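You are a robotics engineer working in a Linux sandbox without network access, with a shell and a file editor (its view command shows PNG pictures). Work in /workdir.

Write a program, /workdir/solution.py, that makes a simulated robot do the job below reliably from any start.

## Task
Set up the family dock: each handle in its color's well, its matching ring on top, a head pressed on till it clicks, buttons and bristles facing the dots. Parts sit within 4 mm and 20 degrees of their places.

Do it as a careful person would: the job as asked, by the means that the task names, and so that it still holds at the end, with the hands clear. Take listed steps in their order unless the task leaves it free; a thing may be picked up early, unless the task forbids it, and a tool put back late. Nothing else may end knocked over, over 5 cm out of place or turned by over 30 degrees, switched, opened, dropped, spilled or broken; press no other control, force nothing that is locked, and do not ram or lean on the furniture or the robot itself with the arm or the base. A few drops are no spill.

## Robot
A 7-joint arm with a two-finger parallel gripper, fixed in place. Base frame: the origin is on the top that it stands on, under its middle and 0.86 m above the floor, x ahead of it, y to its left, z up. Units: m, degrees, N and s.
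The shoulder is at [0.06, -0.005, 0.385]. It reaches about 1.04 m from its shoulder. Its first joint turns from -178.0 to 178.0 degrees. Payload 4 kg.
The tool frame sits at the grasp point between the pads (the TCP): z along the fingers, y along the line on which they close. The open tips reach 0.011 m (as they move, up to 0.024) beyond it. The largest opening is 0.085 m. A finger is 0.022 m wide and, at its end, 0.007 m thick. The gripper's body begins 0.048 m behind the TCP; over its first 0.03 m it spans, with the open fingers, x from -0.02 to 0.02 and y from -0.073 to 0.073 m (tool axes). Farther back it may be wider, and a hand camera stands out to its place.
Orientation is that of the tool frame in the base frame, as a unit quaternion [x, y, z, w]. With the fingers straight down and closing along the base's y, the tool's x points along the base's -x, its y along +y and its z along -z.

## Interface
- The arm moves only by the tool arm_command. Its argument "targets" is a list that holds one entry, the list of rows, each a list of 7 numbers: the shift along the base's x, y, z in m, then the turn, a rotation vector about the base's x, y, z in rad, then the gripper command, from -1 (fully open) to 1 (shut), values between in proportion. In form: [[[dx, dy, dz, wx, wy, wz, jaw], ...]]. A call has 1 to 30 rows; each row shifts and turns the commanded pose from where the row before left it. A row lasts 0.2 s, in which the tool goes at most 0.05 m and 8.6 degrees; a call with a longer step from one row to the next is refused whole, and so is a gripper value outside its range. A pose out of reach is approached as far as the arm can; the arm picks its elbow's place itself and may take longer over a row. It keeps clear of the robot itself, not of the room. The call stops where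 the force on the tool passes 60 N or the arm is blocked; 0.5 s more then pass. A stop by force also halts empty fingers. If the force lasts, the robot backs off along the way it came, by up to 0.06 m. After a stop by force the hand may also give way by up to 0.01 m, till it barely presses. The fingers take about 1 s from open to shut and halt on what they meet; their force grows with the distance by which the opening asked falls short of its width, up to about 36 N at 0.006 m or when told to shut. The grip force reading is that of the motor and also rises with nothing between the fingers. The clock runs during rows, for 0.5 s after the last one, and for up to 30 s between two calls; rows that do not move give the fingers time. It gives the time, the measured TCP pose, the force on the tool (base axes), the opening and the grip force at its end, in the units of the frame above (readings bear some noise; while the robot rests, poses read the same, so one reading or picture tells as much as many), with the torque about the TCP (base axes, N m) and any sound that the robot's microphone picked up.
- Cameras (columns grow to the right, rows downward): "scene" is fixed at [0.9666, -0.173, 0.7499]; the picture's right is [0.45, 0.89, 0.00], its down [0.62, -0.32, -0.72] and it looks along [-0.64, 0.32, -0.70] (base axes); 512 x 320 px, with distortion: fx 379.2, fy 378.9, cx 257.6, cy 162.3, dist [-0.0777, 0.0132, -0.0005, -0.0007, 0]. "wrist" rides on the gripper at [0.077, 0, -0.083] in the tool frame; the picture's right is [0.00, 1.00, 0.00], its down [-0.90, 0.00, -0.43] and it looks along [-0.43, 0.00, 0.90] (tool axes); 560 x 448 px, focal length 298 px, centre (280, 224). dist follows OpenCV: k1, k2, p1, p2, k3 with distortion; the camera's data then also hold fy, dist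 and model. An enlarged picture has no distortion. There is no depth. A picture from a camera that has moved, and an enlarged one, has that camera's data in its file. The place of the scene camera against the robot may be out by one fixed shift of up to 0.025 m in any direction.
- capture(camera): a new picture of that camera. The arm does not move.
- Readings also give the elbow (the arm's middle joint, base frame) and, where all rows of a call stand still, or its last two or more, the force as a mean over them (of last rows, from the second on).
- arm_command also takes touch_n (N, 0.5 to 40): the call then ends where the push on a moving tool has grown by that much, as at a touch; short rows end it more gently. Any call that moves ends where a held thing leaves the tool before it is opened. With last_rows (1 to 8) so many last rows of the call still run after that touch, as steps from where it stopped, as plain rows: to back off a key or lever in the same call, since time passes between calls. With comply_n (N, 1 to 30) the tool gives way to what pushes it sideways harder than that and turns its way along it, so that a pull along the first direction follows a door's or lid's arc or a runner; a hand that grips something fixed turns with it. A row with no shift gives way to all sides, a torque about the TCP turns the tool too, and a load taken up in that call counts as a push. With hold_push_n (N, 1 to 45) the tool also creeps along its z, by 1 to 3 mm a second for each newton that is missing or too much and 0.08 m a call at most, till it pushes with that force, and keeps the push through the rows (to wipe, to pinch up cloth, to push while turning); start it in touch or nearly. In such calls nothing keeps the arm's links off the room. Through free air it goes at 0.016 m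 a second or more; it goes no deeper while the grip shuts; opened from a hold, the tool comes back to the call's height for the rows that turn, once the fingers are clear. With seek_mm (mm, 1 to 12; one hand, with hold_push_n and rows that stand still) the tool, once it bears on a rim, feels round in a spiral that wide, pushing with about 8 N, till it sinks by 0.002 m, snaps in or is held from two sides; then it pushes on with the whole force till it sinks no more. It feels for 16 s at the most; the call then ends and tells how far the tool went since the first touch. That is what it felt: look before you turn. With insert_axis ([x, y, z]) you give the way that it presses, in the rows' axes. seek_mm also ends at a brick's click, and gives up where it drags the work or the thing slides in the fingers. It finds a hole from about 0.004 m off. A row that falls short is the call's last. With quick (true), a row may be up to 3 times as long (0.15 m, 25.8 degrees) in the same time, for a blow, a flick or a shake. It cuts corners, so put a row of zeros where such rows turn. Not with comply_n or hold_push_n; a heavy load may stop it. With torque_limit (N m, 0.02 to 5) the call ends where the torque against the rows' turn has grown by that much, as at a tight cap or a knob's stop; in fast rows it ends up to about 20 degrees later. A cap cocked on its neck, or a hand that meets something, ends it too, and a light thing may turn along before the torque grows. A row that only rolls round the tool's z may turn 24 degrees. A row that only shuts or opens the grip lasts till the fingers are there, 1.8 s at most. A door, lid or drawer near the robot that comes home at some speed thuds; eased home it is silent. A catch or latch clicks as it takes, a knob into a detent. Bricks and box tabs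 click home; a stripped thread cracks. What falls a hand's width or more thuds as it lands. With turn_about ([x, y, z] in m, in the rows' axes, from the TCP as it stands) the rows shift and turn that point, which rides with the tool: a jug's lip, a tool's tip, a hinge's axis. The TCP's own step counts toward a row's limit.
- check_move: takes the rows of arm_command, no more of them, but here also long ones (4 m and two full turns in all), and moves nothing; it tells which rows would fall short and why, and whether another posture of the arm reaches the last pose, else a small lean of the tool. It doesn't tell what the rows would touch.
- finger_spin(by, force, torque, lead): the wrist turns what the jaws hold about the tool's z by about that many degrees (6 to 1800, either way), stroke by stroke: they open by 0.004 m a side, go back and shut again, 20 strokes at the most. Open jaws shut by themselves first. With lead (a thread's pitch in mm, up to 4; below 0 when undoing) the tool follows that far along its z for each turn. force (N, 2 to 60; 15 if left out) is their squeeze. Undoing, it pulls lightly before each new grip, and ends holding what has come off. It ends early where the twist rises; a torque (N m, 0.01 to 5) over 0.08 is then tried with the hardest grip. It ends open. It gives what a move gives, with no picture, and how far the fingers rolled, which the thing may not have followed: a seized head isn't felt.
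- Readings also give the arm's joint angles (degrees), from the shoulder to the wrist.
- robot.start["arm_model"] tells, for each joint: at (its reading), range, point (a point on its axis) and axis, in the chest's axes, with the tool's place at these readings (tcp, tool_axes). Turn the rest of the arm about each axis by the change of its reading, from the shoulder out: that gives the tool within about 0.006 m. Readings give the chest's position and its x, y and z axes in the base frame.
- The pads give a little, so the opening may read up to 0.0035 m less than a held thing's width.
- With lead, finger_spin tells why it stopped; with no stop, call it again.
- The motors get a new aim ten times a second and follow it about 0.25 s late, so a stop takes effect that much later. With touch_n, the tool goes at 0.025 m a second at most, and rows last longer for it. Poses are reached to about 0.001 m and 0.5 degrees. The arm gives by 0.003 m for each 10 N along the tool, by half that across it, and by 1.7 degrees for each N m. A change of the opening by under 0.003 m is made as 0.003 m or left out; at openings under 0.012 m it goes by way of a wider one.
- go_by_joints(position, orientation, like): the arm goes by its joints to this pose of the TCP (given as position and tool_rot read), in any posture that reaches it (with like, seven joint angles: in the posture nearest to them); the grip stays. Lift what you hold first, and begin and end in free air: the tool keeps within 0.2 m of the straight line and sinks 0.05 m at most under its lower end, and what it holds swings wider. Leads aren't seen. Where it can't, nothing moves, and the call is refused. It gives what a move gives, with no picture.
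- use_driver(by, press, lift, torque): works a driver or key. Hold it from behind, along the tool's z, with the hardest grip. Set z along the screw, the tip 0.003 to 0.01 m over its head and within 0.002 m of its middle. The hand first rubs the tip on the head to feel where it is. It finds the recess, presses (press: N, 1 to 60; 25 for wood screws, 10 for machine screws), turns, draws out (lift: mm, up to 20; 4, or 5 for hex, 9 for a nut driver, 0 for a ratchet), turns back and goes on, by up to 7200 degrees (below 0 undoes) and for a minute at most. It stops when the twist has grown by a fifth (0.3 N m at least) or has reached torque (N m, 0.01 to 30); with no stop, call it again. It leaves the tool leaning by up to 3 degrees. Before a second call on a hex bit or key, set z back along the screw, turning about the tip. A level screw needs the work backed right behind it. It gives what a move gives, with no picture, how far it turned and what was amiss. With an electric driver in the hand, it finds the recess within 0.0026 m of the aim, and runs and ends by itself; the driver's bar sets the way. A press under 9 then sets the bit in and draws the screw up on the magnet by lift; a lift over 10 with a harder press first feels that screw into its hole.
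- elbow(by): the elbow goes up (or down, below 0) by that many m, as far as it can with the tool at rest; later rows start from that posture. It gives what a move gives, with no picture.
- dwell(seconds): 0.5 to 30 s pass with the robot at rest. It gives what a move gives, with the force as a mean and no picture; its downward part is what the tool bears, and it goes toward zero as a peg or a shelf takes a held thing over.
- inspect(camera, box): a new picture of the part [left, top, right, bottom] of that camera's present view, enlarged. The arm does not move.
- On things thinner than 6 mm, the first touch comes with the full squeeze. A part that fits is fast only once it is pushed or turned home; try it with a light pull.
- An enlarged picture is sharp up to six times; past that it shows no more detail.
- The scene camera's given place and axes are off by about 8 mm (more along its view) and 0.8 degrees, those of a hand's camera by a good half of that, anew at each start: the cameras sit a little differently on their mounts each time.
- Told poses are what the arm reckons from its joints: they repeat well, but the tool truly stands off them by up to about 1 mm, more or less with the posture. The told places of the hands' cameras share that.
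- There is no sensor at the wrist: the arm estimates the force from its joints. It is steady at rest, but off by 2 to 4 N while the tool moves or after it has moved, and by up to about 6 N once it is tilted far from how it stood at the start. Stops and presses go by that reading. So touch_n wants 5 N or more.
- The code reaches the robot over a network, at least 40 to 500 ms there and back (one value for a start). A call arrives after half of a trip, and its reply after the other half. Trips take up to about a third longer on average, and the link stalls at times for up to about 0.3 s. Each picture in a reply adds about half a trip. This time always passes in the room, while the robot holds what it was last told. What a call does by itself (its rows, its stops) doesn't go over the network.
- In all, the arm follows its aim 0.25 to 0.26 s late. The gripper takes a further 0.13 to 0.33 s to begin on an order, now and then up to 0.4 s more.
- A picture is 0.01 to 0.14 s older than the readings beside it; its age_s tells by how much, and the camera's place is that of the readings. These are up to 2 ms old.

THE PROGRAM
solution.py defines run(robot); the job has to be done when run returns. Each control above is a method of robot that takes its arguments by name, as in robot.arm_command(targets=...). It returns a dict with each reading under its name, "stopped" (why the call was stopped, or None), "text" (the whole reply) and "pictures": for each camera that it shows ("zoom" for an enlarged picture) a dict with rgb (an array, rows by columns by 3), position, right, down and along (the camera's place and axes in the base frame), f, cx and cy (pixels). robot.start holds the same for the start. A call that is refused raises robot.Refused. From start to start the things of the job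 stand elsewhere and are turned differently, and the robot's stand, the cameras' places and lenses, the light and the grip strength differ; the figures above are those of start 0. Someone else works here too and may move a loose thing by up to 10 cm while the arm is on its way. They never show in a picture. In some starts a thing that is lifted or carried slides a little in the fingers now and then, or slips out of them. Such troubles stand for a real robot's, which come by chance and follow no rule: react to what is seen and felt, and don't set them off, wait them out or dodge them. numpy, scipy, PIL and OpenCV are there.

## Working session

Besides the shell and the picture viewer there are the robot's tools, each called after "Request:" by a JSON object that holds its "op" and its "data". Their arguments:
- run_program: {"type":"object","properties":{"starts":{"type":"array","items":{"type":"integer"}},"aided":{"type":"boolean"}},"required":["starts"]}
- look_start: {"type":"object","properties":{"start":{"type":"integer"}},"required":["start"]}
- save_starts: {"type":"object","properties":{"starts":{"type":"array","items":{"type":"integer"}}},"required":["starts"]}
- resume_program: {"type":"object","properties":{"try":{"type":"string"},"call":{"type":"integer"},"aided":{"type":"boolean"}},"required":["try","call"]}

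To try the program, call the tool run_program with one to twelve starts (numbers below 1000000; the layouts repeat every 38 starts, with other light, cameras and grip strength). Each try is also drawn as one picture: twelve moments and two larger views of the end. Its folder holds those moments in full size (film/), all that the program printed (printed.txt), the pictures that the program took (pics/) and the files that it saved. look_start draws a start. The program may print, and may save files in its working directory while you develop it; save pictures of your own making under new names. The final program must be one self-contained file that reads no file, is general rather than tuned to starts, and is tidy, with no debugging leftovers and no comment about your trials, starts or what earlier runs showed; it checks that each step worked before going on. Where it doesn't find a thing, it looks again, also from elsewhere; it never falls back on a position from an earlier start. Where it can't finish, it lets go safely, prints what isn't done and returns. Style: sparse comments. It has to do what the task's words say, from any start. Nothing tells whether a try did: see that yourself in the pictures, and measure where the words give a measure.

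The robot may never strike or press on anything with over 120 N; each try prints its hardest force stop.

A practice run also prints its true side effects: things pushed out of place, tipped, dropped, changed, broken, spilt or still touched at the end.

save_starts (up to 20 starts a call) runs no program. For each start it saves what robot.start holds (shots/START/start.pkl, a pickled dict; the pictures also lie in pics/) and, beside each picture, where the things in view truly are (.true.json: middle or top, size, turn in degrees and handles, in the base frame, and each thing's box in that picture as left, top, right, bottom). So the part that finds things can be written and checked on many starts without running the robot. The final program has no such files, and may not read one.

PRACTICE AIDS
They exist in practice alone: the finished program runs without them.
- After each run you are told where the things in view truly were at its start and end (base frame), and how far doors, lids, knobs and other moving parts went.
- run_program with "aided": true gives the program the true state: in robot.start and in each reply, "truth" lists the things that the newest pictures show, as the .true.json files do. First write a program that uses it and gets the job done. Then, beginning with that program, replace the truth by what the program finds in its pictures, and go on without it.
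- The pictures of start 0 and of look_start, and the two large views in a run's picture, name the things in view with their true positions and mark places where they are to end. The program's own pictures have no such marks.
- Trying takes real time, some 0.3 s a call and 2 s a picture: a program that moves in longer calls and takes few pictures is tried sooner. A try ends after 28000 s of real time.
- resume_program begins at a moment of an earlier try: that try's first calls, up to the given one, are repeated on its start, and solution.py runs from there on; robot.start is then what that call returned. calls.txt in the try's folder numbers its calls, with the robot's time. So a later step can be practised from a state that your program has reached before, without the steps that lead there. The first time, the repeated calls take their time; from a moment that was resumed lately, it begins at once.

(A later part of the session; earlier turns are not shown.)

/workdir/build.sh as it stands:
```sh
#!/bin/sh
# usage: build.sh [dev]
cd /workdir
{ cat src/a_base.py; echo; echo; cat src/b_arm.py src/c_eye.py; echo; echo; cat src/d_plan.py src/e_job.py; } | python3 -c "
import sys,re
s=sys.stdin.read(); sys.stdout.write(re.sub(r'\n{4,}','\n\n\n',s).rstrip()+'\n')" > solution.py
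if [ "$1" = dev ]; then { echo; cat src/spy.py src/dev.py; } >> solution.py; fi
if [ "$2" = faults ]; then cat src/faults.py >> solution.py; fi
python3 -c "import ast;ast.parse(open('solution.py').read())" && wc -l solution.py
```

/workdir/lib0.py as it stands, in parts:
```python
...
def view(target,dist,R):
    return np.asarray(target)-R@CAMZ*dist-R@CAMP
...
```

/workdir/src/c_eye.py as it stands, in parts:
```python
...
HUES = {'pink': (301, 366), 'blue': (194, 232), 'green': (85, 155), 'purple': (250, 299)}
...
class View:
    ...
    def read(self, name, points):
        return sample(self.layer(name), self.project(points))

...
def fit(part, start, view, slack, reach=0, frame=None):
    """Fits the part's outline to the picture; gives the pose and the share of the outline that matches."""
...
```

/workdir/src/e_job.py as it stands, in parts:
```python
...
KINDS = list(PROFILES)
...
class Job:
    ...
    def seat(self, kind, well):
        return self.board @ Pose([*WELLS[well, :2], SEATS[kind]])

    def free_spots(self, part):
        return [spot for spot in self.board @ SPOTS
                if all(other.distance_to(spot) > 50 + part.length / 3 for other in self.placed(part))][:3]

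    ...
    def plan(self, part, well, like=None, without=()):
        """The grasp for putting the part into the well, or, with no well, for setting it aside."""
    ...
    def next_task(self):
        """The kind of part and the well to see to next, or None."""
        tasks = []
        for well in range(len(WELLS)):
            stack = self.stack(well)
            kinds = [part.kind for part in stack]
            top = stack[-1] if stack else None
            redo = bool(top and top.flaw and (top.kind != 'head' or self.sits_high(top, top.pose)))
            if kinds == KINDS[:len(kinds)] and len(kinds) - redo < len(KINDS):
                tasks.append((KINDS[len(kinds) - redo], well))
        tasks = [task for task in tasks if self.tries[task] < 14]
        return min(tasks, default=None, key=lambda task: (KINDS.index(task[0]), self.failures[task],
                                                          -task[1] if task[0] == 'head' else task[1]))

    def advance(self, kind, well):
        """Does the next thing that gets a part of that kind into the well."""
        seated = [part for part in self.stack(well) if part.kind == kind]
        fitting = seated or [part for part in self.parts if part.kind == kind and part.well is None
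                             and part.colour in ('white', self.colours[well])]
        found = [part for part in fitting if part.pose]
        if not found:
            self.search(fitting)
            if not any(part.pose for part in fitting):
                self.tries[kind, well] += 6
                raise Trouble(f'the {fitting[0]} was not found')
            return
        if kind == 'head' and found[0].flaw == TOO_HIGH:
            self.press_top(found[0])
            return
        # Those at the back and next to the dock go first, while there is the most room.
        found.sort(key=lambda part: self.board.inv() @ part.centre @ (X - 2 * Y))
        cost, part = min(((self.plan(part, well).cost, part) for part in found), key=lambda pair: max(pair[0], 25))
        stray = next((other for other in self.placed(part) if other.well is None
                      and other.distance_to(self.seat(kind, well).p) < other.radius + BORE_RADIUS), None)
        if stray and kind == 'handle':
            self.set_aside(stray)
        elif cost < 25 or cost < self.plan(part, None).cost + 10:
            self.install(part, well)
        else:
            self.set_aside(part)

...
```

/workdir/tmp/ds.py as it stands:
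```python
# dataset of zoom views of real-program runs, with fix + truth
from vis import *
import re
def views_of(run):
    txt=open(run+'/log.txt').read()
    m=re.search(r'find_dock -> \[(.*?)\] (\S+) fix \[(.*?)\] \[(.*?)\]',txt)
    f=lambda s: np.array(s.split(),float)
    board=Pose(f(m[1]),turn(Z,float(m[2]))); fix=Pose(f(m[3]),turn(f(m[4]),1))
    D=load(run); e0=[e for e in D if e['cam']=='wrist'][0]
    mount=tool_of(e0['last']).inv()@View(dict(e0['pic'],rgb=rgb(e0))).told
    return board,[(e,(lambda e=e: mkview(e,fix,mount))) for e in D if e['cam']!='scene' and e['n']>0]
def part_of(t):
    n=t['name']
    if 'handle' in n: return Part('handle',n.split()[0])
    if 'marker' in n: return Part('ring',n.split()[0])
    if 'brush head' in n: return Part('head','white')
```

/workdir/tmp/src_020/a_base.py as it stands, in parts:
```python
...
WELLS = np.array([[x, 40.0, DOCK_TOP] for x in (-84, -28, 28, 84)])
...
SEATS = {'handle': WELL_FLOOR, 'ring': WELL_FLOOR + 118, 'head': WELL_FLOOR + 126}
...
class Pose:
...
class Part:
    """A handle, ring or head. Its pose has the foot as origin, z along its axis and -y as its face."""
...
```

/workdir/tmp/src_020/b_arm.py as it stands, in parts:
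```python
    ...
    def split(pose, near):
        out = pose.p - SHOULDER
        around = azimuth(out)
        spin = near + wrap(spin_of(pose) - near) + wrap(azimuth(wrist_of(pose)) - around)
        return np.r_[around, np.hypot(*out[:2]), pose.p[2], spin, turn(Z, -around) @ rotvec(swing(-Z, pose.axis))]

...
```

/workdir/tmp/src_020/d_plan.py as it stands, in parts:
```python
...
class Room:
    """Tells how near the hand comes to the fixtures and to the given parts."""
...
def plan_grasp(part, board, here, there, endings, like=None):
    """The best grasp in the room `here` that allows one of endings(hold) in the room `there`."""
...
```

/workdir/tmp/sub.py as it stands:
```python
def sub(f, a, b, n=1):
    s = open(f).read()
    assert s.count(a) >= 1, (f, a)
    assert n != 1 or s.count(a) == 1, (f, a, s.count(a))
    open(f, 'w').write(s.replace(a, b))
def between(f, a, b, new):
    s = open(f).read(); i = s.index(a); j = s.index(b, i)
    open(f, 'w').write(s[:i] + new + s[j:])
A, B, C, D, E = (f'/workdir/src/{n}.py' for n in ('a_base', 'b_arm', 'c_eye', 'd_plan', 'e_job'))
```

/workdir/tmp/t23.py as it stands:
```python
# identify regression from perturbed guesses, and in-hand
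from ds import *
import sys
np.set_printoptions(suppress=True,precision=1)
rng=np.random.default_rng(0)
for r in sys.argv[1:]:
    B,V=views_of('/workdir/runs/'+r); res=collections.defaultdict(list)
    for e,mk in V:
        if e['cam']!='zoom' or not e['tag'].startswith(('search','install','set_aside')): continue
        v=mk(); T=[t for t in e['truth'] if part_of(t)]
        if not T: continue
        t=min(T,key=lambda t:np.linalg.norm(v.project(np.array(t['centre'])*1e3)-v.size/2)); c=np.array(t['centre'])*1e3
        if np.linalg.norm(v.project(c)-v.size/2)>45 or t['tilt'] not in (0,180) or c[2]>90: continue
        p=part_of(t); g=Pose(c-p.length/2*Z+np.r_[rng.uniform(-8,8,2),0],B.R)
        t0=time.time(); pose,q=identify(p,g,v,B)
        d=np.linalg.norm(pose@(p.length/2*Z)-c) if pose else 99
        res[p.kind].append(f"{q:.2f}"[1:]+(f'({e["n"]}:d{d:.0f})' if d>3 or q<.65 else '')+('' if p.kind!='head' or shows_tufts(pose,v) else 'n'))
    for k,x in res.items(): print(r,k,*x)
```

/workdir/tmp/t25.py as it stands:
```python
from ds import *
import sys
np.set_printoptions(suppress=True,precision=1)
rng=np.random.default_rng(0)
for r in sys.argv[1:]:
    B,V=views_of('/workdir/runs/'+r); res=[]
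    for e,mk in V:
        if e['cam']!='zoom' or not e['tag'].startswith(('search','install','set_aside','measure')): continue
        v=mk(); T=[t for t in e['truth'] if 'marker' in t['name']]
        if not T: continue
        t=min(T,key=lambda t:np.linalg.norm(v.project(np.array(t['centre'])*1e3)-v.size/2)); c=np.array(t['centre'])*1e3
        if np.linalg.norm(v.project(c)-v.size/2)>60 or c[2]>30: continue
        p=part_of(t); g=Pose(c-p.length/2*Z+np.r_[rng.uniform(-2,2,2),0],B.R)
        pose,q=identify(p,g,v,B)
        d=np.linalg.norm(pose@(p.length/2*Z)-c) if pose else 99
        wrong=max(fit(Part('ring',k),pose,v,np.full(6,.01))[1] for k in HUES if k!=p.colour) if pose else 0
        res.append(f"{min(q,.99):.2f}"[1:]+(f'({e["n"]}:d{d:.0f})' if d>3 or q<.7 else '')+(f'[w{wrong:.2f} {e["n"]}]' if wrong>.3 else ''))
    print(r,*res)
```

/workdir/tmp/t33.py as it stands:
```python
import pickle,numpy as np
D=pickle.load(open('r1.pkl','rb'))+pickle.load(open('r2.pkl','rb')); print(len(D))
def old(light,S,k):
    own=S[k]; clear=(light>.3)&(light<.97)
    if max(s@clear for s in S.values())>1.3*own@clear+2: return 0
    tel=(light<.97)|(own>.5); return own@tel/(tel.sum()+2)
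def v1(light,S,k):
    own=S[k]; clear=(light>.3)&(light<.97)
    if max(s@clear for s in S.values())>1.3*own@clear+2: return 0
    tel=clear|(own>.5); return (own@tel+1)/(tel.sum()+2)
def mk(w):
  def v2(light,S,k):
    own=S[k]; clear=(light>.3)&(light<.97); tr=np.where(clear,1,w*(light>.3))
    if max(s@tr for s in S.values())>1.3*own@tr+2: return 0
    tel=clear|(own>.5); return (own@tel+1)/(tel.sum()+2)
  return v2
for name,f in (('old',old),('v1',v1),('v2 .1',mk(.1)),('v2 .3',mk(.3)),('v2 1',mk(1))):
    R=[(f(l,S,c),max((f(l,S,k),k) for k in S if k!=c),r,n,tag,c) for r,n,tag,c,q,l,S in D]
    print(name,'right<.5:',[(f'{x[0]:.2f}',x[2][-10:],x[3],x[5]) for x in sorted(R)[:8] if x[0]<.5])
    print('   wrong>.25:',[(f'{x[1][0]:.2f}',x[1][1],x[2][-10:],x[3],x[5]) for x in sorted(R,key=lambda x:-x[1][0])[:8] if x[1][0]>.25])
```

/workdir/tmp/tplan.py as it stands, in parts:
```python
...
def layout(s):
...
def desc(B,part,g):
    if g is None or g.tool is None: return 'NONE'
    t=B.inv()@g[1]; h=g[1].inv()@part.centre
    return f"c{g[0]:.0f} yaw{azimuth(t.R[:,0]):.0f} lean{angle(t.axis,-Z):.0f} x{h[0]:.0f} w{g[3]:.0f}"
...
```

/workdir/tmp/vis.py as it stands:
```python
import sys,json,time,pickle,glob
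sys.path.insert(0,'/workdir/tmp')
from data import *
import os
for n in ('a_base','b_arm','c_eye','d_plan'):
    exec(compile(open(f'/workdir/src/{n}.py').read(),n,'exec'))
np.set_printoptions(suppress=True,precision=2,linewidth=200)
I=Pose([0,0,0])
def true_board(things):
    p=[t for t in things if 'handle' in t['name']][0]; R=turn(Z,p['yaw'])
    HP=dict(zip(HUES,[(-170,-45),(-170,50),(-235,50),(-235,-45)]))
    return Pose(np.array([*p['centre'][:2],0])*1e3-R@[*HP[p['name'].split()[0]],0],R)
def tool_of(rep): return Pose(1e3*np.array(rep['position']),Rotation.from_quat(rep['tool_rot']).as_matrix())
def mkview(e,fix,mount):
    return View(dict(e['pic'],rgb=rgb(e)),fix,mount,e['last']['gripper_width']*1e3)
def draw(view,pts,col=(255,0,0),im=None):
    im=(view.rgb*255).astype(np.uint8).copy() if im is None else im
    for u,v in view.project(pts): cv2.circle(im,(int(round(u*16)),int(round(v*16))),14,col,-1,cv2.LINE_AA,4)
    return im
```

```bash
cd /workdir/tmp; sed -i "s/; print(len(D))/; D=[d for d in D if d[3]+' ring' in d[2] or (d[2]=='search' and d[1]<45)]; print(len(D))/" t33.py; python3 t33.py
```

```text
510
old right<.5: [('0.26', '20_start61', 250, 'blue'), ('0.30', '20_start61', 137, 'blue'), ('0.31', '20_start61', 263, 'blue'), ('0.37', '20_start61', 224, 'blue'), ('0.38', '016_start4', 29, 'blue'), ('0.43', '20_start61', 237, 'blue'), ('0.43', '20_start61', 276, 'blue'), ('0.44', '20_start61', 198, 'blue')]
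   wrong>.25: []
v1 right<.5: [('0.39', '016_start4', 29, 'blue')]
   wrong>.25: [('0.61', 'purple', '20_start61', 185, 'blue'), ('0.60', 'purple', '20_start61', 211, 'blue'), ('0.59', 'purple', '20_start61', 302, 'blue'), ('0.57', 'purple', '20_start61', 137, 'blue'), ('0.54', 'purple', '20_start61', 250, 'blue'), ('0.53', 'purple', '20_start61', 289, 'blue'), ('0.53', 'purple', '20_start61', 224, 'blue'), ('0.53', 'purple', '20_start61', 315, 'blue')]
v2 .1 right<.5: [('0.39', '016_start4', 29, 'blue')]
   wrong>.25: []
v2 .3 right<.5: [('0.39', '016_start4', 29, 'blue')]
   wrong>.25: []
v2 1 right<.5: [('0.39', '016_start4', 29, 'blue')]
   wrong>.25: []
```

```bash
cd /workdir; python3 - <<'EOF'
exec(open('/workdir/tmp/sub.py').read())
between(C,"    clear = (light > 0.3) & (light < 0.97)","\n\ndef fit(",'''    trust = (light > 0.3) * np.where(light < 0.97, 1, 0.3)
    if max(view.read(colour, spots) @ trust for colour in HUES) > 1.3 * own @ trust + 2:
        return 0.0
    telling = (trust == 1) | (own > 0.5)
    return (own @ telling + 1) / (telling.sum() + 2)
''')
EOF
cd tmp; (python3 t25.py 020_start61 020_start59 020_start40 018_start20 018_start30 016_start4 > o1.txt &  python3 t23.py 020_start45 020_start61 020_start62 018_start32 > o2.txt; wait); cat o1.txt o2.txt
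```

```text
020_start61 .97 .97 .95 .92 .98 .00(72:d99) .00(90:d99) .99 .97 .98 .95 .93 .97 .98 .97 .98 .96 .98 .97 .98 .96 .98 .93 .98 .97 .98 .96 .98 .96 .98 .95 .98 .95
020_start59 .99 .96 .97 .53(31:d2) .99 .98 .89 .88 .95 .92
020_start40 .99 .84 .77 .83 .84 .00(47:d99) .99 .92 .86 .91
018_start20 .97 .96 .97 .88 .85 .95 .94 .92 .00(75:d99) .97 .92 .99 .91 .98 .99
018_start30 .98 .96 .93 .57(31:d1) .97 .96 .90 .98 .99 .98 .93 .89 .98 .86
016_start4 .98 .78(29:d3) .92 .96 .93 .99 .99 .99 .99 .99
020_start45 handle .85 .92 .93 .93 .90
020_start45 ring .99 .95 .95 .78 .99 .99 .00 .96 .97
020_start45 head .00 .00 .00 .99 .00 .00 .98 .99
020_start61 handle .89 .90 .88 .94 .90 .94 .94
020_start61 ring .97 .97 .95 .92 .00 .97 .98 .95 .93 .97 .98 .97 .98 .96 .98 .97 .99 .96 .98 .93 .98 .97 .98 .96 .98 .96 .98 .95 .98 .95
020_start61 head .00 .00 .99 .00 .98 .00 .95 .96
020_start62 handle .92 .82 .83 .94 .94 .92 .95
020_start62 ring .99 .97 .90 .96 .98 .93 .99 .99
020_start62 head .00 .00 .00 .00 .00 .98 .98 .00 .94
018_start32 handle .60(25:d4) .49(26:d5) .66(27:d4) .94 .93 .84 .91
018_start32 ring .98(29:d3) .86(30:d5) .96(31:d4) .90 .98 .96 .96 .98 .95 .98(216:d3) .96 .99(242:d3) .93 .98 .99 .98 .95 .99 .96 .99 .95 .98 .92(397:d3) .98(412:d3) .99
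018_start32 head .00(32:d6) .00(33:d5) .99(35:d4) .00 .00 .98
```

```bash
cd /workdir/tmp; cat > tp8.py <<'EOF'
# last head between headed neighbours, from a free spot
exec(open('/workdir/tmp/tplan.py').read().split("if __name__")[0])
for s in map(int,sys.argv[1:]):
    B,parts=layout(s); seat=lambda k,i: B@Pose([*WELLS[i][:2],SEATS[k]])
    H=[Part('handle',c,seat('handle',i)) for i,c in enumerate(HUES)]
    out=[]
    for w in range(4):
        heads=[Part('head','white',seat('head',i)) for i in range(4) if i!=w]
        p=Part('head','white',B@Pose([60,-160,0]))
        g=plan_grasp(p,B,Room(B,H+heads),Room(B,[h for h in H if h is not H[w]]+heads),partial(seatings,p,seat('head',w)))
        out.append(desc(B,p,g))
    print(s,out)
EOF
python3 tp8.py 0 3 7 12 25 32 33 20
```

```text
0 ['c8 yaw-60 lean8 x4 w15', 'c37 yaw-60 lean0 x0 w15', 'c37 yaw-60 lean0 x0 w15', 'c9 yaw-120 lean8 x4 w15']
3 ['c8 yaw-60 lean8 x4 w15', 'c37 yaw-60 lean0 x0 w15', 'c37 yaw-60 lean0 x0 w15', 'c12 yaw-120 lean0 x0 w15']
7 ['c8 yaw-60 lean8 x4 w15', 'c37 yaw-60 lean0 x0 w15', 'c37 yaw-60 lean0 x0 w15', 'c12 yaw-120 lean0 x0 w15']
12 ['c8 yaw-60 lean8 x4 w15', 'c37 yaw-60 lean0 x0 w15', 'c37 yaw-60 lean0 x0 w15', 'c9 yaw-120 lean8 x4 w15']
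25 ['c8 yaw-60 lean8 x4 w15', 'c37 yaw-60 lean0 x0 w15', 'c37 yaw-60 lean0 x0 w15', 'c12 yaw-120 lean0 x0 w15']
32 ['c8 yaw-60 lean8 x4 w15', 'c37 yaw-60 lean0 x0 w15', 'c37 yaw-60 lean0 x0 w15', 'c12 yaw-120 lean0 x0 w15']
33 ['c8 yaw-60 lean8 x4 w15', 'c37 yaw-60 lean0 x0 w15', 'c37 yaw-60 lean0 x0 w15', 'c9 yaw-120 lean8 x4 w15']
20 ['c8 yaw-60 lean8 x4 w15', 'c37 yaw-60 lean0 x0 w15', 'c37 yaw-60 lean0 x0 w15', 'c12 yaw-120 lean0 x0 w15']
```

```bash
cd /workdir; python3 - <<'EOF'
exec(open('/workdir/tmp/sub.py').read())
between(E,"        tasks = [task for task in tasks if self.tries[task] < 14]","\n    def advance",'''        return min((task for task in tasks if self.tries[task] < 14), default=None, key=self.rank)

    def rank(self, task):
        """What has failed waits for the rest of its kind; heads keep their order, as none fits well between two."""
        kind, well = task
        return KINDS.index(kind), -well if kind == 'head' else well + len(WELLS) * self.failures[task]

    def detour(self, part, well):
        """The cost of bringing the part to the well by way of a free spot."""
        moved_ones = [Part(part.kind, part.colour, Pose(spot, self.board.R)) for spot in self.free_spots(part)[:1]]
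        onward = min((self.plan(other, well, without=[part]).cost for other in moved_ones), default=np.inf)
        return self.plan(part, None).cost + onward
''')
sub(E,"elif cost < 25 or cost < self.plan(part, None).cost + 10:","elif cost < 25 or cost < self.detour(part, well) + 6:")
EOF
./build.sh dev
```

```text
1763 solution.py
```

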